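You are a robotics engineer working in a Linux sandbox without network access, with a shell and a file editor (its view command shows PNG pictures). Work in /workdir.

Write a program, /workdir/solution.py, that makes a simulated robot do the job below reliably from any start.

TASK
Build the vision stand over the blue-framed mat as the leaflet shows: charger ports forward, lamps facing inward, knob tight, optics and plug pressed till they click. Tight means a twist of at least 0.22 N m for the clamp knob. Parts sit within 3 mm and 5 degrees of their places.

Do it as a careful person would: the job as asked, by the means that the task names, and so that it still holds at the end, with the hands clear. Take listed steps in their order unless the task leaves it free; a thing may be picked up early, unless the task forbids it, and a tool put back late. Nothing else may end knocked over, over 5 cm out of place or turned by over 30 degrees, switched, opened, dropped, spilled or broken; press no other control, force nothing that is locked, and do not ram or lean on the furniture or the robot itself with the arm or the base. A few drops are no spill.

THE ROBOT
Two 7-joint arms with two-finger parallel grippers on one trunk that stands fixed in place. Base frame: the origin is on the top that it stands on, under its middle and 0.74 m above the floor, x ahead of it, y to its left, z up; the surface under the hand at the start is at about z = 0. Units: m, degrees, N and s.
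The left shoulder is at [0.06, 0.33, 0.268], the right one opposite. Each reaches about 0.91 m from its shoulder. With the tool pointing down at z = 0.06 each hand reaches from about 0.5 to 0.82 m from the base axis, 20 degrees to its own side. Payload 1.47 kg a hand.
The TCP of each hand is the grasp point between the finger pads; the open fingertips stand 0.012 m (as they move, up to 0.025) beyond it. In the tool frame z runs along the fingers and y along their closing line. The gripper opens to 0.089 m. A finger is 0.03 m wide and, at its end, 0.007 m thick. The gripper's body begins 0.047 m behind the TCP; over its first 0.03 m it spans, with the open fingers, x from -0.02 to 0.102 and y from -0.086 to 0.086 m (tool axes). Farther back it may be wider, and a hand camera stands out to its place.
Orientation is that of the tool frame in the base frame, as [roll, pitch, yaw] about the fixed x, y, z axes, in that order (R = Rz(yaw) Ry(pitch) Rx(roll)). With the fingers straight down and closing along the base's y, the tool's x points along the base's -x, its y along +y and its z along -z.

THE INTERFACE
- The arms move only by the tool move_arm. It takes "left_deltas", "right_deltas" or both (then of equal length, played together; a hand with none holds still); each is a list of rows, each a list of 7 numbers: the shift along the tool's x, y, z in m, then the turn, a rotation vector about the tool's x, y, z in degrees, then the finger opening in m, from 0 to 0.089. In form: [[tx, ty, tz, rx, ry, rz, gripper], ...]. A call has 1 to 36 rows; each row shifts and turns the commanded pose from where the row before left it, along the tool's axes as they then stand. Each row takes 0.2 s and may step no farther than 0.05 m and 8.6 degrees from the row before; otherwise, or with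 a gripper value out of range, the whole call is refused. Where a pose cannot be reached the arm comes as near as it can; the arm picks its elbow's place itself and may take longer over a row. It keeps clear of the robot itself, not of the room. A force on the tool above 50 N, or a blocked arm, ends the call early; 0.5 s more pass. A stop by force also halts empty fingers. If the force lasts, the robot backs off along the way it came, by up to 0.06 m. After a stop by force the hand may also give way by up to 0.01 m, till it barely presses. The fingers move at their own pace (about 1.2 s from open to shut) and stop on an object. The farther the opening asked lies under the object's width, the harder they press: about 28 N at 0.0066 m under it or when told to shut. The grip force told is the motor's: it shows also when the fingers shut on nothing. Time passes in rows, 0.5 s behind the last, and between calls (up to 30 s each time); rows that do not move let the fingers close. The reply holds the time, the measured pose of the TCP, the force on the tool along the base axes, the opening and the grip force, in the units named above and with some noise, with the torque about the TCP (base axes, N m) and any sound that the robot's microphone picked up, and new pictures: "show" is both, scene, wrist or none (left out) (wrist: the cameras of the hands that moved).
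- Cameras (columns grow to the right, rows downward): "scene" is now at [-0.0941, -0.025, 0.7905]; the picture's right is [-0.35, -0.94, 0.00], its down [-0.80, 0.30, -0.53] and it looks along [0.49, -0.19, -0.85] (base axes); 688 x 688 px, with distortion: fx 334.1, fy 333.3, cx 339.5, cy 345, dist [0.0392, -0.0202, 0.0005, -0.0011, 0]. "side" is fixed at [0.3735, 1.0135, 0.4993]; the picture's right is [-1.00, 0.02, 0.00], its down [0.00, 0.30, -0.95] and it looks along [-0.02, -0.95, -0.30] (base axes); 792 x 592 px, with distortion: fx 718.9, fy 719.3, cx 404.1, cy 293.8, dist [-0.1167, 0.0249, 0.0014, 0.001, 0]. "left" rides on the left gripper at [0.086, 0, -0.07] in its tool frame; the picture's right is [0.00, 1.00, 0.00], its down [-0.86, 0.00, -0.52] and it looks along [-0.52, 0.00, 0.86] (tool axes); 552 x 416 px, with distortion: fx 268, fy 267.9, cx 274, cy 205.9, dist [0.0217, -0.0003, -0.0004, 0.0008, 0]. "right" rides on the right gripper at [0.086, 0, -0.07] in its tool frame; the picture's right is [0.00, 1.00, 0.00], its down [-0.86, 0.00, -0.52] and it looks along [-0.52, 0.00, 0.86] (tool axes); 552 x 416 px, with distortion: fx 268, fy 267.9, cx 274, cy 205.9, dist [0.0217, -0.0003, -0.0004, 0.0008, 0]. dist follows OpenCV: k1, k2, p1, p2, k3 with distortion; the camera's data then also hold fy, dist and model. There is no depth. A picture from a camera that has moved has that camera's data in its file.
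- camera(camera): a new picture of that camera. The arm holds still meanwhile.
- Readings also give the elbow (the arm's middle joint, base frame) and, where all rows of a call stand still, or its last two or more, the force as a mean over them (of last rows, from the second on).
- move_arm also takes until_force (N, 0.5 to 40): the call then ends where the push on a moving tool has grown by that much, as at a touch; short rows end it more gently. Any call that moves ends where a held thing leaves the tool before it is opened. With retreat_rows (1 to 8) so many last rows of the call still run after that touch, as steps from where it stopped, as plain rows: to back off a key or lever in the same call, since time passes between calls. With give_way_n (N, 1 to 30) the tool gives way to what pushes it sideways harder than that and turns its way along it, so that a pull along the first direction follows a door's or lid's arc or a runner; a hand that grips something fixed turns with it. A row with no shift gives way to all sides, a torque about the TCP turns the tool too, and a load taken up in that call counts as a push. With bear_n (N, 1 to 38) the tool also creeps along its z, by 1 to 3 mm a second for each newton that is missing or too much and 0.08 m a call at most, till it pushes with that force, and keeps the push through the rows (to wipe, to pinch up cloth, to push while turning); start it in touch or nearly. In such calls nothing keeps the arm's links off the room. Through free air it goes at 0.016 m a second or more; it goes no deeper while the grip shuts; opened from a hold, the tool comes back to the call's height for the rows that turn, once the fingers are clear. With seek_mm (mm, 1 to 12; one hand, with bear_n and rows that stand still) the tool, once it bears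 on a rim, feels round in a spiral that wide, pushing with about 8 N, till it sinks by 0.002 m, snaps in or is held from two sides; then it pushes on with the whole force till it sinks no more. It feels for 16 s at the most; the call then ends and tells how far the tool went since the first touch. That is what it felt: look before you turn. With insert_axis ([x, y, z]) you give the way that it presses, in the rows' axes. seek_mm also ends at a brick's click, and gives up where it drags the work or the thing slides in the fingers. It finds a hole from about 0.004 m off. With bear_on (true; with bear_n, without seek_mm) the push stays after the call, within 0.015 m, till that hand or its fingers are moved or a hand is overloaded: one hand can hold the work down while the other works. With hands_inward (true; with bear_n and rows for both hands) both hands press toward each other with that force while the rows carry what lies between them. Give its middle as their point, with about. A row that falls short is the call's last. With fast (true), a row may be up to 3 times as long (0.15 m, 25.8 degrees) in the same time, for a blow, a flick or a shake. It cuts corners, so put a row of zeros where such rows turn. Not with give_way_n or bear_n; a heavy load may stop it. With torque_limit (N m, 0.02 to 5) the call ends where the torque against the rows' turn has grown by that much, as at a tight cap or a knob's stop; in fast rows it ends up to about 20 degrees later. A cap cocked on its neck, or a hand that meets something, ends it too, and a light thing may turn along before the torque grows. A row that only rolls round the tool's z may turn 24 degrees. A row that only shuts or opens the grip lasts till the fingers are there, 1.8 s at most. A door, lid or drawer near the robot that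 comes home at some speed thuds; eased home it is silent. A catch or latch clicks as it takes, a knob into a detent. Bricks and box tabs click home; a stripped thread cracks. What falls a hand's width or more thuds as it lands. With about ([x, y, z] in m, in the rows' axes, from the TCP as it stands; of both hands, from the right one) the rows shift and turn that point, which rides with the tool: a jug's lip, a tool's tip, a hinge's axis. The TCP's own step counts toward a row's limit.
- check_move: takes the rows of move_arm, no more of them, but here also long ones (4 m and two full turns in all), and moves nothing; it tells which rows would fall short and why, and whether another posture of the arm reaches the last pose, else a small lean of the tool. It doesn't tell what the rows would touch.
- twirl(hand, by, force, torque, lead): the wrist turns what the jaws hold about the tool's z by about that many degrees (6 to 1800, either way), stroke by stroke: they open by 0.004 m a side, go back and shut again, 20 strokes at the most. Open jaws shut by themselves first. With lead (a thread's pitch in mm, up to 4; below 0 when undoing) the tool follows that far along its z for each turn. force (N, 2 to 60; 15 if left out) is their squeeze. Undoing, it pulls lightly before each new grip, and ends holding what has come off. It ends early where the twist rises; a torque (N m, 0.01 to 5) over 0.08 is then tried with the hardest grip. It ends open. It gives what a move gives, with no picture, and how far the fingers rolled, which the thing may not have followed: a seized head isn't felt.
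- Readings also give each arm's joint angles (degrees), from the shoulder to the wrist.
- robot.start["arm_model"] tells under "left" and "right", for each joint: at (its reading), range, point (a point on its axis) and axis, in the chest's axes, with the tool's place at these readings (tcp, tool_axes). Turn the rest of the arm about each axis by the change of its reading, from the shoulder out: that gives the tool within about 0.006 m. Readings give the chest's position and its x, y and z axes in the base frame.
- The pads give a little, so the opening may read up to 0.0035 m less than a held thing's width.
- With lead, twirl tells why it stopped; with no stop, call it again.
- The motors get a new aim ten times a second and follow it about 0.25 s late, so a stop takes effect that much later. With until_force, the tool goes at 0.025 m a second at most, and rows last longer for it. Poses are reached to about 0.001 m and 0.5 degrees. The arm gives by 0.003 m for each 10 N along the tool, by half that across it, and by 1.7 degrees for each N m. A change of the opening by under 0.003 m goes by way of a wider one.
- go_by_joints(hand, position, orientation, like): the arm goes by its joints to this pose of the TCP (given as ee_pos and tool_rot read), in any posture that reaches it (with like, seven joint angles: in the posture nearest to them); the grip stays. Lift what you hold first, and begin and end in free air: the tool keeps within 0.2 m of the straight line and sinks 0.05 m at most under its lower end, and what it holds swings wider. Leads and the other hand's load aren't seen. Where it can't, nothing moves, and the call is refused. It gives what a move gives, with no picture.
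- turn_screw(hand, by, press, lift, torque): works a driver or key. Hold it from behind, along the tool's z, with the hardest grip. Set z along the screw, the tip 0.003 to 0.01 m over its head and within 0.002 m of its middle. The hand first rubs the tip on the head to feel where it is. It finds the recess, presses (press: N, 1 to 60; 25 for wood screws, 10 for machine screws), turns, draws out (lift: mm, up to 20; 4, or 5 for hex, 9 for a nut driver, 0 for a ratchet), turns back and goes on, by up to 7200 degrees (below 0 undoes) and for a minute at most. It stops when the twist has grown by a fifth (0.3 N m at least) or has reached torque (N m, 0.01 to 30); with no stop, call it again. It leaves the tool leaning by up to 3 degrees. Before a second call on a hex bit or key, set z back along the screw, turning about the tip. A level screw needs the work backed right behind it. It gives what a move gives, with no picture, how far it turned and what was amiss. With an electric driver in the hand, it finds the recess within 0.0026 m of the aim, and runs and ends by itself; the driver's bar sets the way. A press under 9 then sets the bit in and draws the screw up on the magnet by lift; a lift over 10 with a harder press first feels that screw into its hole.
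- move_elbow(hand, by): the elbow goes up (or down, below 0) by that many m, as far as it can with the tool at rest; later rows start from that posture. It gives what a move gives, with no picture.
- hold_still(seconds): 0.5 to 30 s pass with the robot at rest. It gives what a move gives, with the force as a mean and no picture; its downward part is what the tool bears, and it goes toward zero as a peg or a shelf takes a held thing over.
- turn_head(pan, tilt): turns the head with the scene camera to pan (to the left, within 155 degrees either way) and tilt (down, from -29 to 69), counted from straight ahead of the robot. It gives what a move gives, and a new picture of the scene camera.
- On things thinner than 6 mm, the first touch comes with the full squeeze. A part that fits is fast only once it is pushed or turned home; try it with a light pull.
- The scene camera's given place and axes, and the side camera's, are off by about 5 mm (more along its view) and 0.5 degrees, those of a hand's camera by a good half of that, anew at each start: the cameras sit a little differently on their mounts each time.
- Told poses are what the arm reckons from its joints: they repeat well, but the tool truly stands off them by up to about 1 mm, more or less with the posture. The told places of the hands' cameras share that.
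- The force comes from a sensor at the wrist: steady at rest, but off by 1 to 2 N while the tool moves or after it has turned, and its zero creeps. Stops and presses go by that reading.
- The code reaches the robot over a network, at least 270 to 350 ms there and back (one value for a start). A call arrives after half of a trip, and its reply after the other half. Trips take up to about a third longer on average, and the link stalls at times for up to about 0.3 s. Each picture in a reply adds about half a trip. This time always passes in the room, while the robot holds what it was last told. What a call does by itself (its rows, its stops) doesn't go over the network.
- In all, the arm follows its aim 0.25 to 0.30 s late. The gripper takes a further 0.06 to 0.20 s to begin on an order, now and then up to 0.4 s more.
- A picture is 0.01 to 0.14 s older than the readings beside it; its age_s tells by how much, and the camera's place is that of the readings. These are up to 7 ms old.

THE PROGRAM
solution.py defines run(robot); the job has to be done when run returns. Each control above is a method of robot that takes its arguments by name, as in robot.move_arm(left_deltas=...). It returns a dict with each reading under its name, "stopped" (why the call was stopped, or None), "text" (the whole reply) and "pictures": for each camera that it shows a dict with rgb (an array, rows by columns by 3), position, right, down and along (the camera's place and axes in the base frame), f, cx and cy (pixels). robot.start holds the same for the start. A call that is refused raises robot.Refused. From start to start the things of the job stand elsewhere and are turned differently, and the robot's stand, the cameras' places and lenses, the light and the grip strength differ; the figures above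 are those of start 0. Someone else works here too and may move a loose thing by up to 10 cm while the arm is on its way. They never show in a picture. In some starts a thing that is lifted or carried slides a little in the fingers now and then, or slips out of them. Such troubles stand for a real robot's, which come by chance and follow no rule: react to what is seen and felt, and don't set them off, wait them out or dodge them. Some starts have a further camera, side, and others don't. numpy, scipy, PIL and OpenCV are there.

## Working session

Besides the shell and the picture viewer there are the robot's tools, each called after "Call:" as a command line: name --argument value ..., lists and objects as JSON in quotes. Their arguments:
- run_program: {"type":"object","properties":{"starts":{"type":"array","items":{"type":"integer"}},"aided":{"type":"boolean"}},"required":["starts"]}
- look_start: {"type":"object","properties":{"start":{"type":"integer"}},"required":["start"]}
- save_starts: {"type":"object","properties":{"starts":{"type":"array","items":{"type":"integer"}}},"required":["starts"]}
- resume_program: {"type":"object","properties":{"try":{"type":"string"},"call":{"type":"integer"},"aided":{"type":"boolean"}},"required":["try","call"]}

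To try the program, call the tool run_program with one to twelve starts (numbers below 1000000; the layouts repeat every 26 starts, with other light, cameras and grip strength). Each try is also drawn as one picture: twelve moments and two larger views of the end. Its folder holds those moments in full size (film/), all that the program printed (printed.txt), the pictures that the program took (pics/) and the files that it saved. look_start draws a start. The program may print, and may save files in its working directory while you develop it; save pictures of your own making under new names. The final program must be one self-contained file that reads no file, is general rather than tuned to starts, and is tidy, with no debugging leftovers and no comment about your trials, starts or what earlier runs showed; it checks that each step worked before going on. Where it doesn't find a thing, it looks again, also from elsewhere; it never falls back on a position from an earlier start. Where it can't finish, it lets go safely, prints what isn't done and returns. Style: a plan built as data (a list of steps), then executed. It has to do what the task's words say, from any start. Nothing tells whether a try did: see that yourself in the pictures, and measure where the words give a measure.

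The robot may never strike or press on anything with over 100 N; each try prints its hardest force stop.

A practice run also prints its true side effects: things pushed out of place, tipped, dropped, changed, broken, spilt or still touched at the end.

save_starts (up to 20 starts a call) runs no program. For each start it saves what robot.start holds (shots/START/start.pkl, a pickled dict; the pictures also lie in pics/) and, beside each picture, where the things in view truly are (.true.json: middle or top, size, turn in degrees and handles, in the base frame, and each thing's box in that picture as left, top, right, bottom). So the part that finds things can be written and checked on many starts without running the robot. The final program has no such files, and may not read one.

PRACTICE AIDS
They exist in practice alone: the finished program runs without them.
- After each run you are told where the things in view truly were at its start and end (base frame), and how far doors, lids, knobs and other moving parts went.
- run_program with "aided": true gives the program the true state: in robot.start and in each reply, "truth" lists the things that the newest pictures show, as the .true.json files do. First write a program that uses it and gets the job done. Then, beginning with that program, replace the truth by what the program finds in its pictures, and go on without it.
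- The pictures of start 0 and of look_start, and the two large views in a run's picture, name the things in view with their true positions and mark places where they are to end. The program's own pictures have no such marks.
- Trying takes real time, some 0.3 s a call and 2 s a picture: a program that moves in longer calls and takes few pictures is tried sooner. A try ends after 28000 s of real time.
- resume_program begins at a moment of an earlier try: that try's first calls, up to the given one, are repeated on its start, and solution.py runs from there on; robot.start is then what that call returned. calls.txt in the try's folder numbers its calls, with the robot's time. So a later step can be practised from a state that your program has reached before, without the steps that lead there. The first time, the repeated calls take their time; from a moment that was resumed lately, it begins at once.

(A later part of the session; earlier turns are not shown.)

```bash
cd /workdir && cat src/80_job.py
```

```text
# ---------------------------------------------------------------- doing the steps

ATTEMPTS = 24
LOOK_HEIGHT = 22 * MM
HOME = 2.5 * MM
KNOB_TORQUE, KNOB_LEAD, KNOB_TRAVEL = 0.35, 1.25, 7.3 * MM
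SWERVE = 1.6 * MM


def in_place(part, goal):
    return np.all(np.less(part.off(goal), (3 * MM, 5)))


class Builder(Bench):
    """Carries out the steps of the plan."""
    surroundings = None

    def choose(self, step, failed):
        """The next move toward doing the step: with its own part, or with one that is in the way."""
        def move_of(part, seats):
            if not part.kind.sides and part.tilt > 1:
                part.T = part.T @ turn(EZ, heading(part.T[2]))
            source = Site(part, self.others(part), self)
            easy = 8 + part.tilt / 30 + 4 * self.set_aside[part.kind]
            tries = (seats, easy), (spares(part, self, seats), 30), (seats, 25)
            return next(filter(None, (choose_move(source, targets, failed, limit) for targets, limit in tries)), None)

        part = self.locate(step.kind)
        self.surroundings = self.room(low=True), Clutter(self.clutter())
        lifts = np.array([0, 0.5, 1]) * (step.depth - 5) * MM if step.depth >= 12 else [0]
        seats = [Seat(step, part, self, lift) for lift in lifts]
        shaft = np.vstack([seats[0].part.cloud + height * EZ for height in (0, 0.02, 0.04)])
        gaps = {other: other.distance(np.r_[part.cloud, shaft]).min() for other in self.loose if other is not part}
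        hindering = [other for other in gaps if other.distance(shaft).min() < 2 * MM]
        if not hindering and (move := move_of(part, seats)):
            return move
        near = [other for other in gaps if gaps[other] < 0.07 and other.kind not in self.set_aside]
        for other in hindering or sorted(near, key=gaps.get):
            if move := move_of(other, []):
                return move
        self.forget(part)
        self.mistakes.append(part)
        raise Trouble(f'there is no way to get hold of the {step.kind.name}')

    def approach(self, move, site, grasp):
        """Bring the tool to the top of its way down to the site."""
        arm, path = self.use(move.arm), site.access(move.arm, move.flip, grasp, move.index)[1]
        for posture, _ in itertools.islice(arm.postures(path, site.room, move.flip), 3) if path else ():
            if arm.travel(posture, self.room()) and arm.trace(arm.q, path, site.room, 8 * MM) is not None:
                arm.way_in = path
                return
        raise Trouble(f'the {arm.name} arm has no clear way')

    # Taking a part

    def recheck(self, part, picture):
        """Correct the part's pose by a new picture."""
        others = part.beside(self.others(part), 0.12)
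        if not best_views(part.cloud, [picture], others):
            return
        pictures = (picture, *part.pictures)
        if part.level:
            T = fit(part, [picture], (2, 2, 0.2, 0, 0, 4 * (part.kind.sides > 0 or part.tilt > 1)), others, search=10)
        else:
            T = fit(part, pictures[:4], (2, 2, 2, 6, 6, 6), others, search=10)
        seen = rated(part.at(T), [picture], others)
        log('recheck', part.kind.name, np.round(seen.off(part.T), 4), round(seen.rating, 2), seen.middle * 1e3, truth_near(self.robot, seen))
        if seen.rating < 0.15 and edge_support(seen, [picture], others) < 0.65:
            self.forget(part)
            self.mistakes.append(part)
            raise Rethink(f'the {part.kind.name} is not where it was')
        seen = oriented(seen, pictures, others)
        changed = np.any(np.greater(seen.off(part.T), (5 * MM, 12)))
        part.T, part.pictures = seen.T, pictures
        if changed:
            raise Rethink(f'the {part.kind.name} lies otherwise than it seemed to')

    def seize(self, move):
        """Feel down the last of the way, and close the fingers on the part."""
        arm, part, grasp = move.arm, move.source.part, move.take
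        arm.feel(shift(z=0.02) @ move.start, move.start, force=5, step=5 * MM)
        log('short', np.round(apart(arm.T, move.start), 4))
        if apart(arm.T, move.start)[0] > 3 * MM:
            part.studied, part.rating = False, SURE
            raise Trouble(f'the fingers did not get round the {part.kind.name}')
        arm.grip(grasp.width - 0.01 if grasp.exact else 0)

    def take(self, move):
        """Take hold of the part, after looking at it twice on the way down."""
        arm, part, grasp, offset = move.arm, move.source.part, move.take, OFFSETS[move.index]
        self.approach(move, move.source, grasp)
        arm.opening = move.source.opening(grasp, move.index)
        self.recheck(part, arm.picture())
        low = max(part.cloud[:, 2].max() + 0.045, arm.way_in[-1][2, 3] + 0.03)
        self.recheck(part, arm.picture(*[T for T in arm.way_in if T[2, 3] > low]))
        self.seize(move)
        self.forget(part)
        log('width', round((arm.width - grasp.width) * 1e3, 1))
        if not arm.holding or (grasp.exact and abs(arm.width - grasp.width + MM) > 3 * MM):
            raise Trouble(f'the fingers missed the {part.kind.name}')
        error = step_of(inverse(arm.T) @ move.start) * [1, 0, 1, 0, 1, 0]
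        arm.load = replace(part, T=nudge(error) @ inverse(move.give.tool(offset)), pictures=())

    # Setting a part down

    def carry(self, move):
        """Lift the part and bring it over the move's target."""
        arm = move.arm
        arm.feel(goal := shift(z=0.015) @ arm.T, force=15, step=5 * MM)
        if apart(arm.T, goal)[0] > 5 * MM:
            arm.load = None
            raise Trouble(f'the {move.take.kind.name} did not come up')
        arm.withdraw()
        self.approach(move, move.target, move.give)

    def view_load(self, arm, height):
        """Take a picture that high over the end of the way down, and find in it how the load sits in the fingers."""
        def misfit(T):
            return 1 - edge_support(held.at(T), [picture], masked=False)

        def fitted(slide, spread):
            start = held.at(pose(slide * pads[:3, 2]) @ held.T)
            return fit(start, [picture], spread, search=8, pivot=pads, masked=False)

        above = shift(z=height) @ arm.way_in[-1]
        picture = arm.picture(*[T for T in arm.way_in if arm.T[2, 3] > T[2, 3] > above[2, 3]], above)
        if not arm.holding:
            raise Trouble(f'the {arm.load.kind.name} has slipped out of the fingers')
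        held = arm.load.at(arm.T @ arm.load.T)
        pads = arm.T @ turn(EY, heading(-arm.T[2, [2, 0]]))
        firm = fitted(0, (0.25, 0.4, 0.2, 0.1, 0.5, 0.1))
        slid = min((fitted(slide * MM, (0.2, 0.4, 3, 0.1, 3, 0.1)) for slide in (0, 5, 10)), key=misfit)
        log('held', *[((held.at(T).middle - held.middle) @ arm.T[:3, :3] * 1e3, round(np.degrees(step_of(T @ inverse(held.T))[3:] @ arm.T[:3, 1]), 1), round(1 - misfit(T), 2)) for T in (firm, slid)], truth_in_hand(self.robot, held, arm), note(picture, 'give', held))
        arm.load.T = inverse(arm.T) @ (slid if misfit(slid) < 0.7 * misfit(firm) else firm)
        return picture

    def let_go(self, move):
        """Open the fingers, and tell where the part is left."""
        arm = move.arm
        part, arm.load = arm.load.at(arm.T @ arm.load.T), None
        arm.grip(max(move.target.opening(move.give, move.index), arm.width + 4 * MM))
        return part

    def set_down(self, move):
        """Set the part down loose at the move's target."""
        arm, goal = move.arm, move.target.part.T
        if move.give.exact:
            self.view_load(arm, LOOK_HEIGHT + 0.01)
        tool = goal @ inverse(arm.load.T)
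        arm.glide(*[T for T in arm.way_in[:-2] if T[2, 3] < arm.T[2, 3]], shift(z=0.02) @ tool, rest=2)
        arm.feel(shift(z=-3 * MM) @ tool, force=2.5, step=1.5 * MM)
        self.loose.append(replace(self.let_go(move), T=goal, rating=SURE, studied=False))
        if isinstance(move.target, Spare):
            self.set_aside[move.take.kind] += 1
        arm.withdraw()

    # Building a part in

    def aim(self, arm, step):
        """Find the host and the load in one picture, and bring the load just over its way in."""
        picture = self.view_load(arm, step.depth * MM + LOOK_HEIGHT)
        host = self.fitted(step.host)
        others = host.beside(self.others(host), 0.1) + [arm.load.at(arm.T @ arm.load.T)]
        spin = 1 if step.host in (None, NEST, BOOM) else 0
        T = fit(host, [picture], (1.5, 1.5, 0.5, 0.05, 0.05, spin), others, search=8)
        log('host', step_of(inverse(self.goal(step)) @ T @ inverse(host.T) @ self.goal(step)) * [1e3, 1e3, 1e3, 57, 57, 57], round(edge_support(Body(host.shape, T), [picture], others), 2))
        host.T = T
        seat = self.goal(step) @ inverse(arm.load.T)
        arm.glide(shift(z=(step.depth + 5) * MM) @ seat, step=0.01, rest=3)
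        return seat

    def snaps(self):
        return sum(sound.count('snap') + sound.count('click') for sound in self.sounds)

    def latched(self):
        """Whether more catches were heard to take than to come undone since the step began."""
        return self.snaps() > sum(sound.count('pop') for sound in self.sounds)

    def lower(self, arm, step, seat, lift):
        """Lower the load into its seat, feeling for the way in. Tells whether it got there."""
        def short():
            return arm.T[2, 3] - seat[2, 3] - lift - KNOB_TRAVEL * (step.finish == 'screw')

        def pending():
            return arm.holding and self.snaps() == snaps

        def press(limit):
            """Press by small steps, giving way to the side, till the catch takes or the push reaches the limit."""
            before = short()
            for _ in range(30):
                push, left = arm.force - tare, short()
                if not pending() or push[2] > limit or left < -2 * HOME:
                    return
                down = max(min(2 * (before - left), left - HOME) * (push[2] < 1.5), 0.8 * MM)
                arm.inch(np.r_[np.clip(push[:2], -4, 4) * 0.1 * MM, -down])
                before = left

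        snaps, tare, clicks = self.snaps(), arm.force, step.finish == 'click' and not lift
        heights = np.minimum([step.depth * MM + 4 * MM, HOME if clicks else lift or -4 * MM], (arm.T - seat)[2, 3])
        arm.feel(*[shift(z=height) @ seat for height in heights], force=3 if clicks else 4, step=1.2 * MM)
        if clicks:
            press(8)
        log('short', (arm.T - seat)[:3, 3] * 1e3)
        if pending() and short() > HOME:
            arm.play(arm.still(5), bear_n=8, seek_mm=4, insert_axis=(-arm.T[2, :3]).tolist())
        if clicks and short() < 3 * HOME:
            press(16)
        log('short', (arm.T - seat)[:3, 3] * 1e3)
        if not arm.holding:
            raise Trouble(f'the {step.kind.name} has slipped out of the fingers')
        return short() < HOME * (1 + (self.snaps() > snaps))

    def screw(self, arm):
        """Run the knob down its thread. Tells whether it came tight."""
        arm.play(arm.still(5), bear_n=6)
        for _ in range(5):
            reply = arm.read(self.robot.twirl(hand=arm.name, by=1800, force=20, torque=KNOB_TORQUE, lead=KNOB_LEAD))
            if reply['stopped']:
                return 'torque asked for' in reply['stopped']
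        return False

    def build_in(self, move):
        """Bring the part home in its seat, let go of it and check that it sits there."""
        arm, step, lift = move.arm, move.target.step, move.target.lift
        seat = self.goal(step) @ inverse(arm.load.T)
        way = (arm.T - seat)[:3, 3]
        lean = apart(arm.T, seat)[1] if step.kind.sides else angle_between(arm.T[2, :3], seat[2, :3])
        started = np.hypot(*way[:2]) < 3.5 * MM and way[2] < step.depth * MM and lean < 6
        if not (started and self.lower(arm, step, shift(z=-way[2]) @ arm.T, lift)):
            self.carry(move)
            if not any(self.lower(arm, step, self.aim(arm, step), lift) for _ in range(3)):
                raise Trouble(f'the {step.kind.name} does not go into its seat')
        tight = step.finish != 'screw' or self.screw(arm)
        part = self.let_go(move).at(goal := self.goal(step))
        self.last_seen[step.kind] = part.middle
        picture = arm.picture(shift(z=0.045) @ arm.T)
        arm.withdraw()
        others = part.beside(self.bodies(), 0.1)
        seen = part.at(fit(part, [picture], (1, 1, 3, 0.3, 0.3, 2), others, search=10))
        log('seated', step_of(inverse(goal) @ seen.T) * [1e3, 1e3, 1e3, 57, 57, 57], round(edge_support(seen, [picture], others), 2), tight, part.middle * 1e3, truth_near(self.robot, part), note(picture, 'done', part))
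        if not in_place(seen, goal) or edge_support(seen, [picture], others) < 0.45:
            seen = self.study(part)
        if tight and seen.rating > LEAST_RATING and in_place(seen, goal):
            self.built[step] = part
            if step.kind in OPTICS:
                self.true_up(picture, step.kind is RING)
            if step.finish != 'click' or self.latched():
                return
            del self.built[step]
        if seen.rating > LEAST_RATING:
            self.loose.append(seen)

    # Truing up the optics

    def swerve(self, picture):
        """Find the camera arm in the picture, and tell how far aside of the mat's middle it holds the ring light."""
        boom = self.fitted(BOOM)
        plate = fit(self.plate, [picture], (1.5, 1.5, 0.3, 0.05, 0.05, 0.5), self.others(self.plate), search=8)
        boom.T = fit(boom, [picture], (1, 2, 0.5, 0.05, 0.05, 1.5), self.others(boom), search=10)
        for step, part in self.built.items():
            if step.kind in OPTICS:
                part.T = self.goal(step)
        log('swerve', (inverse(plate) @ self.fitted(RING).T)[:3, 3] * 1e3, self.sounds)
        return (inverse(plate) @ self.fitted(RING).T)[1, 3]

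    def true_up(self, picture, first):
        """Where need be, take hold of the ring light, bring it over the mat's middle and push it toward the column.

        The camera arm has play on the column, and the ring's catch lets go on the far side of its hole.
        """
        ring, failed = self.fitted(RING), []
        toward, aside, _ = self.plate.T[:3, :3].T
        for _ in range(3):
            swerve = self.swerve(picture)
            if self.latched() and abs(swerve) < SWERVE and not first:
                return
            self.surroundings = self.room(low=True), Clutter(self.clutter())
            site = Site(ring, self.others(ring), self)
            if not (move := choose_move(site, [site], failed, 25)):
                return
            log('STEP true', round(move.cost, 1), move.arm.name, move.flip, type(move.take).__name__, move.take.pitch, move.take.azimuth, OFFSETS[move.index] * 1e3)
            with self.attempt(move, failed):
                arm = move.arm
                self.approach(move, site, move.take)
                arm.grip(site.opening(move.take, move.index))
                arm.glide(*arm.way_in[:-2])
                self.seize(move)
                arm.feel(pose(-swerve * aside) @ arm.T, force=6, step=0.5 * MM)
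                for way, force in ((toward, 4), (-EZ, 6), (toward, 7)):
                    arm.feel(pose(4 * MM * way) @ arm.T, force=force, step=0.5 * MM)
                    if self.latched():
                        break
                arm.grip(site.opening(move.take, move.index))
                picture, first = arm.picture(shift(z=0.045) @ arm.T), False
                arm.withdraw()

    # The steps

    def recover(self, move):
        """After trouble, put back what the fingers still hold, and get them clear."""
        arm, source = move.arm, move.source
        if arm.load and arm.holding:
            T = source.part.T @ move.take.tool() @ inverse(move.give.tool())
            back = replace(move, target=Site(source.part.at(T), self.bodies(), self))
            with suppress(Trouble):
                self.carry(back)
                self.set_down(back)
        if arm.load and arm.holding:
            with suppress(Trouble):
                arm.back_off(self.room())
            with suppress(Trouble):
                arm.feel(shift(z=-arm.T[2, 3]) @ arm.T, force=3, step=5 * MM)
        if arm.load:
            self.last_seen[arm.load.kind], arm.load = arm.T[:3, 3], None
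        with suppress(Trouble):
            if arm.opening < move.take.width:
                arm.grip(max(move.take.width, arm.width) + 2 * LEAST_GAP)
            arm.way_in = arm.way_in or [shift(z=self.floor() + 0.05 - arm.T[2, 3]) @ arm.T]
            arm.withdraw()

    @contextmanager
    def attempt(self, move, failed):
        """If the move runs into trouble, get clear and add it to the failed ones."""
        try:
            yield
        except Trouble as trouble:
            print(f'While handling the {move.take.kind.name}: {trouble}.')
            log('TROUBLE', trouble)
            self.recover(move)
            failed.append((move.arm, move.start, trouble.weight))
        gc.collect()

    def carry_out(self, step):
        """Make moves till the step is done."""
        failed = []
        self.sounds.clear()
        self.set_aside.clear()
        for _ in range(ATTEMPTS):
            try:
                move = self.choose(step, failed)
            except Trouble as trouble:
                print(f'While looking for a way to fit the {step.kind.name}: {trouble}.')
                log('TROUBLE', trouble)
                continue
            log('STEP', move.take.kind.name, round(move.cost, 1), move.arm.name, move.flip, type(move.take).__name__, move.take.pitch, move.give.azimuth, OFFSETS[move.index] * 1e3, type(move.target).__name__, getattr(move.target, 'lift', None), round(move.source.part.tilt), round(move.target.part.tilt), memory())
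            with self.attempt(move, failed):
                self.take(move)
                if isinstance(move.target, Seat):
                    self.build_in(move)
                else:
                    self.carry(move)
                    self.set_down(move)
            if step in self.built:
                return
        raise Trouble(f'the {step.kind.name} could not be fitted')

    def stand_back(self):
        if self.active:
            self.active.park(self.room())


def run(robot):
    cv2.setNumThreads(1)
    builder = Builder(robot)
    try:
        builder.survey()
        for step in PLAN:
            builder.carry_out(step)
    except (Trouble, robot.Refused) as trouble:
        print(f'Stopping: {trouble}.')
    builder.stand_back()
    undone = [step.kind.name for step in PLAN if step not in builder.built]
    print(f'Not done: {", ".join(undone)}.' if undone else 'The vision stand is built.')
```

```bash
cd /workdir && cat src/40_picture.py src/45_search.py
```

```text
# ---------------------------------------------------------------- pictures

HUES = {'red': (-12, 7), 'orange': (13, 28), 'brass': (31, 47), 'yellow': (39, 58),
        'green': (105, 145), 'blue': (210, 245), 'purple': (260, 290)}
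COLOURS = [*HUES, 'dark', 'white', 'grey', 'line', 'black', 'thing', 'print']
GAMMA, WHITE = 2.2, 65000


def ramp(value, zero, one):
    return np.clip((value - zero) / (one - zero), 0, 1)


def camera_pose(data):
    axes = np.array([data['right'], data['down'], data['along']]).T
    return pose(data['position'], Rotation.from_matrix(axes).as_matrix())


@dataclass(eq=False)
class Mount:
    """How far a camera truly sits from its told place, in its own axes."""
    error: np.ndarray = field(default_factory=pose)


class Picture:
    """An undistorted picture, with its camera and the pieces of the robot that may block it."""

    def __init__(self, data, mount, spheres=np.zeros((0, 4)), fingers=None):
        self.K = np.array([[data['f'], 0, data['cx']], [0, data.get('fy', data['f']), data['cy']], [0, 0, 1]])
        self.size = data['rgb'].shape[1::-1]
        lookup = cv2.initUndistortRectifyMap(self.K, np.array(data.get('dist', [0] * 5), float), None,
                                             self.K, self.size, cv2.CV_32FC1)
        self.rgb = cv2.remap(np.asarray(data['rgb'], np.uint8), *lookup, cv2.INTER_CUBIC,
                             borderMode=cv2.BORDER_REPLICATE)
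        self.told = camera_pose(data)
        self.mount, self.spheres, self.fingers = mount, spheres, fingers

    @property
    def T(self):
        return self.told @ self.mount.error

    @property
    def eye(self):
        return self.T[:3, 3]

    def project(self, points, T=np.eye(4)):
        """Pixels of points that are given in the frame T."""
        seen = apply(inverse(self.T) @ T, points) @ self.K.T
        return seen[..., :2] / np.maximum(seen[..., 2:], 1e-6)

    def rays(self, pixels):
        return unit(np.insert(pixels, 2, 1.0, -1) @ np.linalg.inv(self.K).T) @ self.T[:3, :3].T

    def within(self, pixels, border=3):
        return np.all((pixels > border) & (pixels < np.array(self.size) - 1 - border), -1)

    def pixel_size(self, point):
        return np.linalg.norm(point - self.eye) / self.K[0, 0]

    @staticmethod
    def sample(image, pixels):
        """The image's values at an array (rows, columns, 2) of pixels."""
        return cv2.remap(image, np.clip(pixels, -9, 9999).astype(np.float32), None, cv2.INTER_LINEAR)

    @cached_property
    def open_view(self):
        """1 where no piece of the robot is in the way, else 0."""
        cell = 4
        pixels = np.stack(np.meshgrid(*(np.arange(0, n, cell) + 1.5 for n in self.size)), -1)
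        rays = self.rays(pixels.reshape(-1, 2))
        way, radius = self.spheres[:, :3] - self.eye, self.spheres[:, 3] + 2 * MM
        ahead = rays @ way.T
        blocked = np.any((ahead > 0) & (np.sum(way ** 2, 1) - ahead ** 2 < radius ** 2), 1)
        if self.fingers:
            blocked |= self.fingers.hides(self.eye + 0.2 * rays, self.eye, 1.5 * MM)
        clear = (~blocked).reshape(pixels.shape[:2]).astype(np.uint8)
        return cv2.resize(clear, None, fx=cell, fy=cell, interpolation=cv2.INTER_NEAREST)

    def shows(self, points, bodies=(), masked=True):
        """Which of the points lie in the picture, hidden neither by the robot nor by the bodies.

        Unless masked, points that lie in front of the fingers count as well.
        """
        pixels = self.project(points)
        seen = self.within(pixels)
        columns, rows = pixels[seen].astype(int).T
        seen[seen] = self.open_view[rows, columns] > 0 if masked else ~self.fingers.hides(points[seen], self.eye, MM)
        for body in bodies:
            if seen.any():
                seen[seen] = ~body.hides(points[seen], self.eye, -0.7 * MM)
        return seen

    def smooth(self):
        return cv2.GaussianBlur(self.rgb.astype(np.float32), (0, 0), 0.7)

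    @cached_property
    def light(self):
        """The picture in linear light, in which a blurred edge keeps its place."""
        return cv2.GaussianBlur(WHITE * (self.rgb / np.float32(255)) ** GAMMA, (0, 0), 0.6).astype(np.uint16)

    @cached_property
    def colours(self):
        """For each of COLOURS, how well each pixel matches it, from 0 to 255."""
        rgb = self.smooth()
        value = rgb.max(2)
        plain = (np.ptp(rgb, axis=2) < 0.2 * value) & (value > 50) & (value < 240) & (self.open_view > 0)
        sample = rgb[plain][::7] if plain.sum() > 500 else np.full((1, 3), 150.0)
        rgb = (rgb / np.median(sample / sample.mean(1, keepdims=True), 0)).astype(np.float32)
        value = rgb.max(2)
        hue = cv2.cvtColor(rgb, cv2.COLOR_RGB2HSV)[..., 0]
        vivid = ramp(np.ptp(rgb, axis=2) / (value + 20), 0.18, 0.34)
        maps = [vivid * ramp(abs(wrap(hue - (a + b) / 2)) - (b - a) / 2, 4, 0) for a, b in HUES.values()]
        usual = cv2.medianBlur(np.where(plain, value, np.median(sample)).clip(1, 255).astype(np.uint8), 101)

        def window(reach):
            return 2 * int(reach * self.K[0, 0] * max(-self.T[2, 2], 0.6) / max(self.eye[2], 0.1)) + 1

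        def around(operation, reach):
            return cv2.morphologyEx(value, operation, np.ones((window(reach),) * 2, np.uint8)) + 1

        dark = ramp(value / np.minimum(usual, around(cv2.MORPH_CLOSE, 0.04)), 0.68, 0.5)
        white = ramp(value / np.maximum(usual, around(cv2.MORPH_OPEN, 0.04)), 1.08, 1.22)
        line = ramp(value / around(cv2.MORPH_CLOSE, 0.008), 0.85, 0.7)
        black = dark * ramp(value / around(cv2.MORPH_CLOSE, 0.015), 0.75, 0.55)
        maps += [(1 - vivid) * share for share in (dark, white, 1 - 0.8 * dark, line, black)]
        green = self.smooth()[..., 1]
        marks = abs(green - cv2.medianBlur(np.uint8(green + 0.5), window(0.009))) / (green + 80)
        return np.array([np.uint8(255 * share) for share in maps + [np.maximum(vivid, black), ramp(marks, 0.008, 0.025)]])

    @cached_property
    def grain(self):
        """Which way the edges run near each pixel, as a complex number at twice their angle."""
        rgb = self.smooth()
        dx, dy = (cv2.Sobel(rgb, cv2.CV_32F, *order) / 4 for order in ((1, 0), (0, 1)))
        squares = np.sum((dy - 1j * dx) ** 2, 2) / (rgb.max(2) + 25) ** 2
        return ndimage.gaussian_filter(squares, 0.9) / (ndimage.gaussian_filter(abs(squares), 0.9) + 0.006)

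    def edges_along(self, pixels, normals, reach):
        """Search along each normal in half pixels: how far off the edge at each step is, and its contrast."""
        steps = np.arange(-reach - 1.5, reach + 1.51, 0.5)
        line = pixels[:, None] + steps[:, None] * normals[:, None]
        left, middle, right = (self.sample(self.light, line + k * (normals @ [[0, 1], [-1, 0]])[:, None]) / WHITE
                               for k in (-1, 0, 1))
        profile = (left + middle + right) / 3
        slope = np.linalg.norm(profile[:, 4:] - profile[:, :-4], axis=2)
        before, here, after = slope[:, :-2], slope[:, 1:-1], slope[:, 2:]
        aligned = ramp(np.linalg.norm(right - left, axis=2)[:, 3:-3] / (here + 1e-6), 0.8, 0.4)
        shown = profile ** (1 / GAMMA)
        contrast = np.linalg.norm(shown[:, 5:-1] - shown[:, 1:-5], axis=2) / (shown[:, 3:-3].max(2) + 0.1)
        bend = np.minimum(before - 2 * here + after, -1e-9)
        return (steps[3:-3] + np.clip(0.25 * (before - after) / bend, -0.25, 0.25),
                contrast * aligned * (here >= before) * (here > after))


# ---------------------------------------------------------------- fitting shapes to edges

class Match:
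    """A body's edge points, paired with the nearest edges in one picture."""

    def __init__(self, body, picture, reach, others=(), masked=True):
        points, tangents, bounding, colours = body.shape.edges(apply(inverse(body.T), picture.eye))
        pixels = picture.project(points, body.T)
        along = picture.project(points + MM * tangents, body.T) - pixels
        seen = picture.shows(apply(body.T, points), others, masked)
        self.picture, self.points, self.bounding, self.colours = picture, points[seen], bounding[seen], colours[seen]
        self.pixels, self.normals = pixels[seen], unit(along[seen]) @ [[0, -1], [1, 0]]
        self.length = np.minimum(np.linalg.norm(along[seen], axis=1) * body.shape.spacing / MM, 4) / 4
        self.length *= np.where(self.bounding, 1, 0.5)
        offsets = contrasts = np.zeros((0, 1))
        if seen.any():
            offsets, contrasts = picture.edges_along(self.pixels, self.normals, reach)
        best = np.arange(len(offsets)), np.argmax(np.sqrt(contrasts) * np.exp(-0.7 * (offsets / reach) ** 2), 1)
        self.offset, self.contrast = offsets[best], contrasts[best]
        self.weights = self.length * ramp(self.contrast, 0.05, 0.35)
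        self.strengths = self.length[:, None] * ramp(contrasts, 0.04, 0.4)

    def travel(self, T):
        """By how many pixels each point moves along its normal if the body goes to T."""
        return np.sum((self.picture.project(self.points, T) - self.pixels) * self.normals, 1)

    def misses(self, T):
        """By how many pixels each point misses its edge if the body stands at T."""
        return self.travel(T) - self.offset


def slopes(function, x):
    first = function(x)
    return first, np.array([(function(x + 1e-5 * way) - first) / 1e-5 for way in np.eye(len(x))]).T


def solve(misses, weights, start, spread, tolerance):
    """Robust least squares, with each unknown drawn toward zero within its spread."""
    x, spread = np.array(start, float), np.array(spread, float)
    first, J = slopes(misses, x)
    change = np.zeros(len(x))
    for _ in range(8):
        w = weights / (1 + ((first + J @ change) / tolerance) ** 2) ** 2
        change = -np.linalg.solve(J.T * w @ J + np.diag(spread ** -2), J.T * w @ first + x / spread ** 2)
    return x + change


def sweep(travel, strengths, spread):
    """The small step, of many that are tried, that lays the points on the strongest edges."""
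    _, J = slopes(travel, np.zeros(len(spread)))
    random, best = np.random.default_rng(0), np.zeros((1, len(spread)))
    for scale, blur in ((1, 3), (0.4, 2), (0.15, 1.5)):
        table = ndimage.gaussian_filter1d(np.pad(strengths, ((0, 0), (9, 9))), blur)
        steps = np.r_[best, random.choice(best, 300) + scale * spread * random.normal(size=(300, len(spread)))]
        columns = np.clip(2 * J @ steps.T + table.shape[1] / 2, 0, table.shape[1] - 1).astype(int)
        scores = np.take_along_axis(table, columns, 1).sum(0) * (1 - 0.02 * np.sum((steps / spread) ** 2, 1))
        best = steps[np.argsort(-scores, kind='stable')[:6]]
    return best[0]


def fit(body, pictures, spread, others=(), reaches=(3, 2, 2), search=0, pivot=None, masked=True):
    """The pose at which the body's edges meet those in the pictures, after a search that many pixels wide.

    The spread tells how far it may go: mm along, then degrees about, each axis of the pivot, by default its middle.
    """
    spread = np.r_[np.array(spread[:3]) * MM, np.radians(spread[3:])] + 1e-9
    pivot = pose(body.middle) if pivot is None else pivot

    def moved(x):
        return pivot @ nudge(x) @ inverse(pivot) @ body.T

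    x = np.zeros(6)
    if search:
        matches = [Match(body, picture, search, others, masked) for picture in pictures]
        x = sweep(lambda x: np.concatenate([m.travel(moved(x)) for m in matches]),
                  np.vstack([m.strengths.reshape(-1, 4 * search + 1) for m in matches]), spread)
    for reach in reaches:
        matches = [Match(Body(body.shape, moved(x)), picture, reach, others, masked) for picture in pictures]
        x = solve(lambda x: np.concatenate([m.misses(moved(x)) for m in matches]),
                  np.concatenate([m.weights for m in matches]), x, spread, 0.6 * reach)
    return moved(x)


def edge_hits(body, pictures, others, masked=True):
    """The pieces of the body's edges in all pictures: length, whether of its outline, colour, whether it shows."""
    pieces = []
    for picture in pictures:
        match, near = Match(body, picture, 3, others, masked), max(1, 0.8 * MM / picture.pixel_size(body.middle))
        pieces.append((match.length, match.bounding, match.colours,
                       ramp(abs(match.offset), near + 1, near) * ramp(match.contrast, 0.04, 0.16)))
    return map(np.concatenate, zip(*pieces))


def edge_support(body, pictures, others=(), masked=True):
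    """The share of the body's outline along which the pictures show an edge; each of its colours has a say."""
    length, bounding, colours, found = edge_hits(body, pictures, others, masked)
    groups = length * bounding * (colours == np.unique(colours)[:, None])
    say = groups.sum(1) ** 0.7
    shares = (groups @ found + 1) / (groups.sum(1) + 2)
    return np.exp((say @ np.log(shares) - 1) / (say.sum() + 0.3))


# ---------------------------------------------------------------- finding shapes by colour

def directions(count):
    """Unit vectors spread evenly over the sphere."""
    z = 1 - (2 * np.arange(count) + 1) / count
    angle = np.arange(count) * np.pi * (3 - np.sqrt(5))
    return np.c_[np.sqrt(1 - z * z) * np.cos(angle), np.sqrt(1 - z * z) * np.sin(angle), z]


def fair_picks(colours, count):
    """Indices spread over all points, of which those with a rare colour get more than their share."""
    weights = np.cumsum(np.sum(colours == colours[:, None], 1) ** -0.55)
    return np.searchsorted(weights, (np.arange(count) * 0.618034 + 0.1) % 1 * weights[-1])


class Stencil:
    """Points on a shape that should show its colours, points beside it that should not, and its edges."""
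    ways = directions(160)

    def __init__(self, shape):
        picks = fair_picks(shape.skin[2][::3], 90) * 3
        points, normals, colours = (values[picks] for values in shape.skin)
        rim, a, b, rim_colours = (values[fair_picks(shape.creases[3], 30)] for values in shape.creases)
        halo = np.r_[points[::2] + 3.5 * MM * normals[::2], rim + 2.5 * MM * (a + b)]
        halo_colours = np.r_[colours[::2], rim_colours]
        telling = ~np.isin(halo_colours, ('any', 'grey'))
        halo, halo_colours = halo[telling], halo_colours[telling]
        points, normals, colours = (values[colours != 'any'] for values in (points, normals, colours))
        self.middle, self.rim = points[colours != 'grey'].mean(0), thinned(shape.creases[0], 4 * MM)
        self.points = np.insert(np.r_[points, halo], 3, 1, 1).T.astype(np.float32)
        self.colours = np.array([COLOURS.index(name) for name in np.r_[colours, halo_colours]])
        groups = np.r_[colours, ['halo'] * len(halo)]
        self.groups = (groups[:, None] == np.r_[np.unique(colours), ['halo']]).astype(np.float32)
        self.weights = np.array([np.r_[np.maximum(normals @ way - 0.1, 0) * ~shape.hides(points, 9 * way),
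                                       ~shape.hides(halo - way, 9 * way, 1.5 * MM)]
                                 for way in self.ways], np.float32)
        self.edges = np.array([self.outline(shape, way) for way in self.ways], np.float32)

    @staticmethod
    def outline(shape, way):
        """Short pieces of the shape's outline as seen from that way, each as both its ends."""
        points, tangents, bounding, colours = shape.edges(9 * way)
        picks = np.flatnonzero(bounding)[fair_picks(colours[bounding], 44)]
        return np.insert(np.r_[points[picks], (points + MM * tangents)[picks]], 3, 1, 1).T

    @staticmethod
    def lookup(picture, poses, points):
        """Where the points fall in the picture, as complex numbers and as indices, and whether they show."""
        u, v, depth = np.moveaxis((picture.K @ inverse(picture.T)[:3] @ poses).astype(np.float32) @ points, 1, 0)
        (columns, rows), depth = picture.size, np.maximum(depth, 1e-3)
        u, v = u / depth + 0.5, v / depth + 0.5
        inside = (u > 1) & (u < columns) & (v > 1) & (v < rows)
        index = (v.astype(np.int32) * columns + u.astype(np.int32)) * inside
        return u + 1j * v, index, inside & (picture.open_view.take(index) > 0)

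    def match(self, poses, pictures):
        """How well the colours, and how well the edges, match at each of the poses (n, 4, 4), from 0 to 1."""
        middles = poses[:, :3, :3] @ self.middle + poses[:, :3, 3]
        matched, seen, expected = np.zeros((3, len(poses), self.groups.shape[1]))
        edges, edges_seen = 0, 1e-6
        for picture in pictures:
            way = np.einsum('nji,nj->ni', poses[:, :3, :3], picture.eye - middles)
            nearness, way = 1 / np.linalg.norm(way[0]), np.argmax(way @ self.ways.T, 1)
            _, index, shown = self.lookup(picture, poses, self.points)
            weights = self.weights[way] * shown
            expected = np.maximum(expected, nearness * (self.weights @ self.groups)[way])
            seen += nearness * (weights @ self.groups)
            index = index + self.colours * picture.open_view.size
            matched += nearness / 255 * (weights * picture.colours.take(index) @ self.groups)
            pixels, index, shown = (np.split(values, 2, 1) for values in self.lookup(picture, poses, self.edges[way]))
            along = pixels[1] - pixels[0] + 1e-6
            agreement = ramp((picture.grain.take(index[0]) * along.conj() / along).real, 0.2, 0.85)
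            edges += nearness * np.sum(shown[0] * agreement, 1)
            edges_seen += nearness * np.maximum(shown[0].sum(1), 8)
        share = matched / np.maximum(seen, 0.6 * expected + 1e-6)
        say = np.sqrt(expected[:, :-1]) + 1e-6
        inside = (np.sum(say * np.sqrt(share[:, :-1]), 1) / say.sum(1)) ** 2
        return inside * (1 - 0.8 * share[:, -1]), edges / edges_seen

    def scores(self, poses, pictures):
        colours, edges = self.match(poses, pictures)
        return np.sqrt(colours) * (0.1 + edges)

    def standing(self, poses, heights):
        """The poses, raised or lowered till the shape's lowest point is at these heights."""
        poses = poses.copy()
        poses[..., 2, 3] += heights - self.lowest(poses)
        return poses

    def lowest(self, poses):
        return poses[..., 2, 3] + (poses[..., 2, :3] @ self.rim.T).min(-1)

    def climb(self, poses, pictures, spread, rounds=6, tries=40):
        """Improve each pose by shrinking random steps; the spread is in mm and degrees."""
        random = np.random.default_rng(0)
        spread = np.r_[np.array(spread[:3]) * MM, np.radians(spread[3:])]
        for shrink in 0.7 ** np.arange(rounds):
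            steps = random.normal(size=(tries, 6)) * spread * shrink
            steps[0] = 0
            middles = poses[:, :3, :3] @ self.middle + poses[:, :3, 3]
            tried = np.repeat(poses[:, None], tries, 1)
            tried[..., :3, :3] = Rotation.from_rotvec(steps[:, 3:]).as_matrix() @ tried[..., :3, :3]
            tried[..., :3, 3] = middles[:, None] + steps[:, :3] - tried[..., :3, :3] @ self.middle
            tried = self.standing(tried, self.lowest(poses)[:, None] + steps[:, 2])
            scores = self.scores(tried.reshape(-1, 4, 4), pictures).reshape(len(poses), tries)
            poses = tried[np.arange(len(poses)), scores.argmax(1)]
        return poses, scores.max(1)


stencil_of = cache(Stencil)


def agreement(pictures, colour, heights, places, cell):
    """A grid round the places, and for each of its points the share of the pictures that show the colour there."""
    (x0, y0), (x1, y1) = places[:, :2].min(0) - 0.06, places[:, :2].max(0) + 0.06
    grid = np.moveaxis(np.mgrid[x0:x1:cell, y0:y1:cell, 0:1], 0, -1)[:, :, 0] + np.mean(heights) * EZ
    total = seen = np.zeros(grid.shape[:2], np.float32)
    backward = cv2.WARP_INVERSE_MAP | cv2.INTER_LINEAR
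    for picture in pictures:
        depth = ((grid - picture.eye) @ picture.T[:3, 2]).astype(np.float32)
        weight = (depth > 0.05) * ramp(depth, 1.1, 0.3)
        for height in heights:
            onto = picture.K @ inverse(picture.T)[:3] @ [[0, cell, x0], [cell, 0, y0], [0, 0, height], [0, 0, 1]]
            clear, shown = (cv2.warpPerspective(layer, onto, depth.shape[::-1], flags=backward)
                            for layer in (picture.open_view, picture.colours[COLOURS.index(colour)]))
            total, seen = total + weight * (clear * shown), seen + weight * clear
    return grid, total / (255 * (seen + 0.3))


def among(points, places):
    return cKDTree(places[:, :2]).query(points[:, :2])[0] < 0.025


def find_clutter(pictures, places):
    """Points over the places at which most pictures show a thing of any kind."""
    layers = [agreement(pictures, 'thing', [height], places, 4 * MM) for height in np.arange(4 * MM, 0.05, 5 * MM)]
    points = np.vstack([grid[share > 0.72] for grid, share in layers])
    return points[among(points, places)]


def colour_spots(pictures, colour, heights, pattern, places):
    """Where among the places the pictures agree best on that pattern of points in that colour, at those heights."""
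    cell = 3 * MM
    grid, share = agreement(pictures, colour, heights, places, cell)
    blur = 1 + 0.7 * pattern[:, :2].std() / cell
    bins = (np.arange(-int(6 * blur), int(6 * blur) + 2) - 0.5) * cell
    kernel = ndimage.gaussian_filter(np.histogram2d(*pattern[:, :2].T, bins)[0], 0.7)
    kernel -= 0.9 * ndimage.gaussian_filter(kernel, blur)
    spots = cv2.filter2D(share ** 2, -1, kernel / kernel.clip(0).sum())
    peaks = (spots == ndimage.maximum_filter(spots, 5)) & (spots > 0.01)
    peaks = grid[peaks][np.argsort(-spots[peaks])]
    return peaks[among(peaks, places)]


def find_plate(pictures):
    """The base plate, found by its blue frame and coloured rings, or None."""
    points, _, colours = PLATE.skin
    spots = colour_spots(pictures, 'blue', [DECK], points[colours == 'blue'], lattice((0, -0.7), (0.8, 0.7), 0.03))[:4]
    if not len(spots):
        return None
    poses = np.array([pose(spot) @ turn(EZ, yaw) for spot in spots for yaw in range(0, 360, 15)])
    poses, scores = stencil_of(PLATE).climb(poses, pictures, (12, 12, 0, 0, 0, 8), rounds=8)
    return Body(PLATE, poses[scores.argmax()]) if scores.max() > 0.3 else None
```

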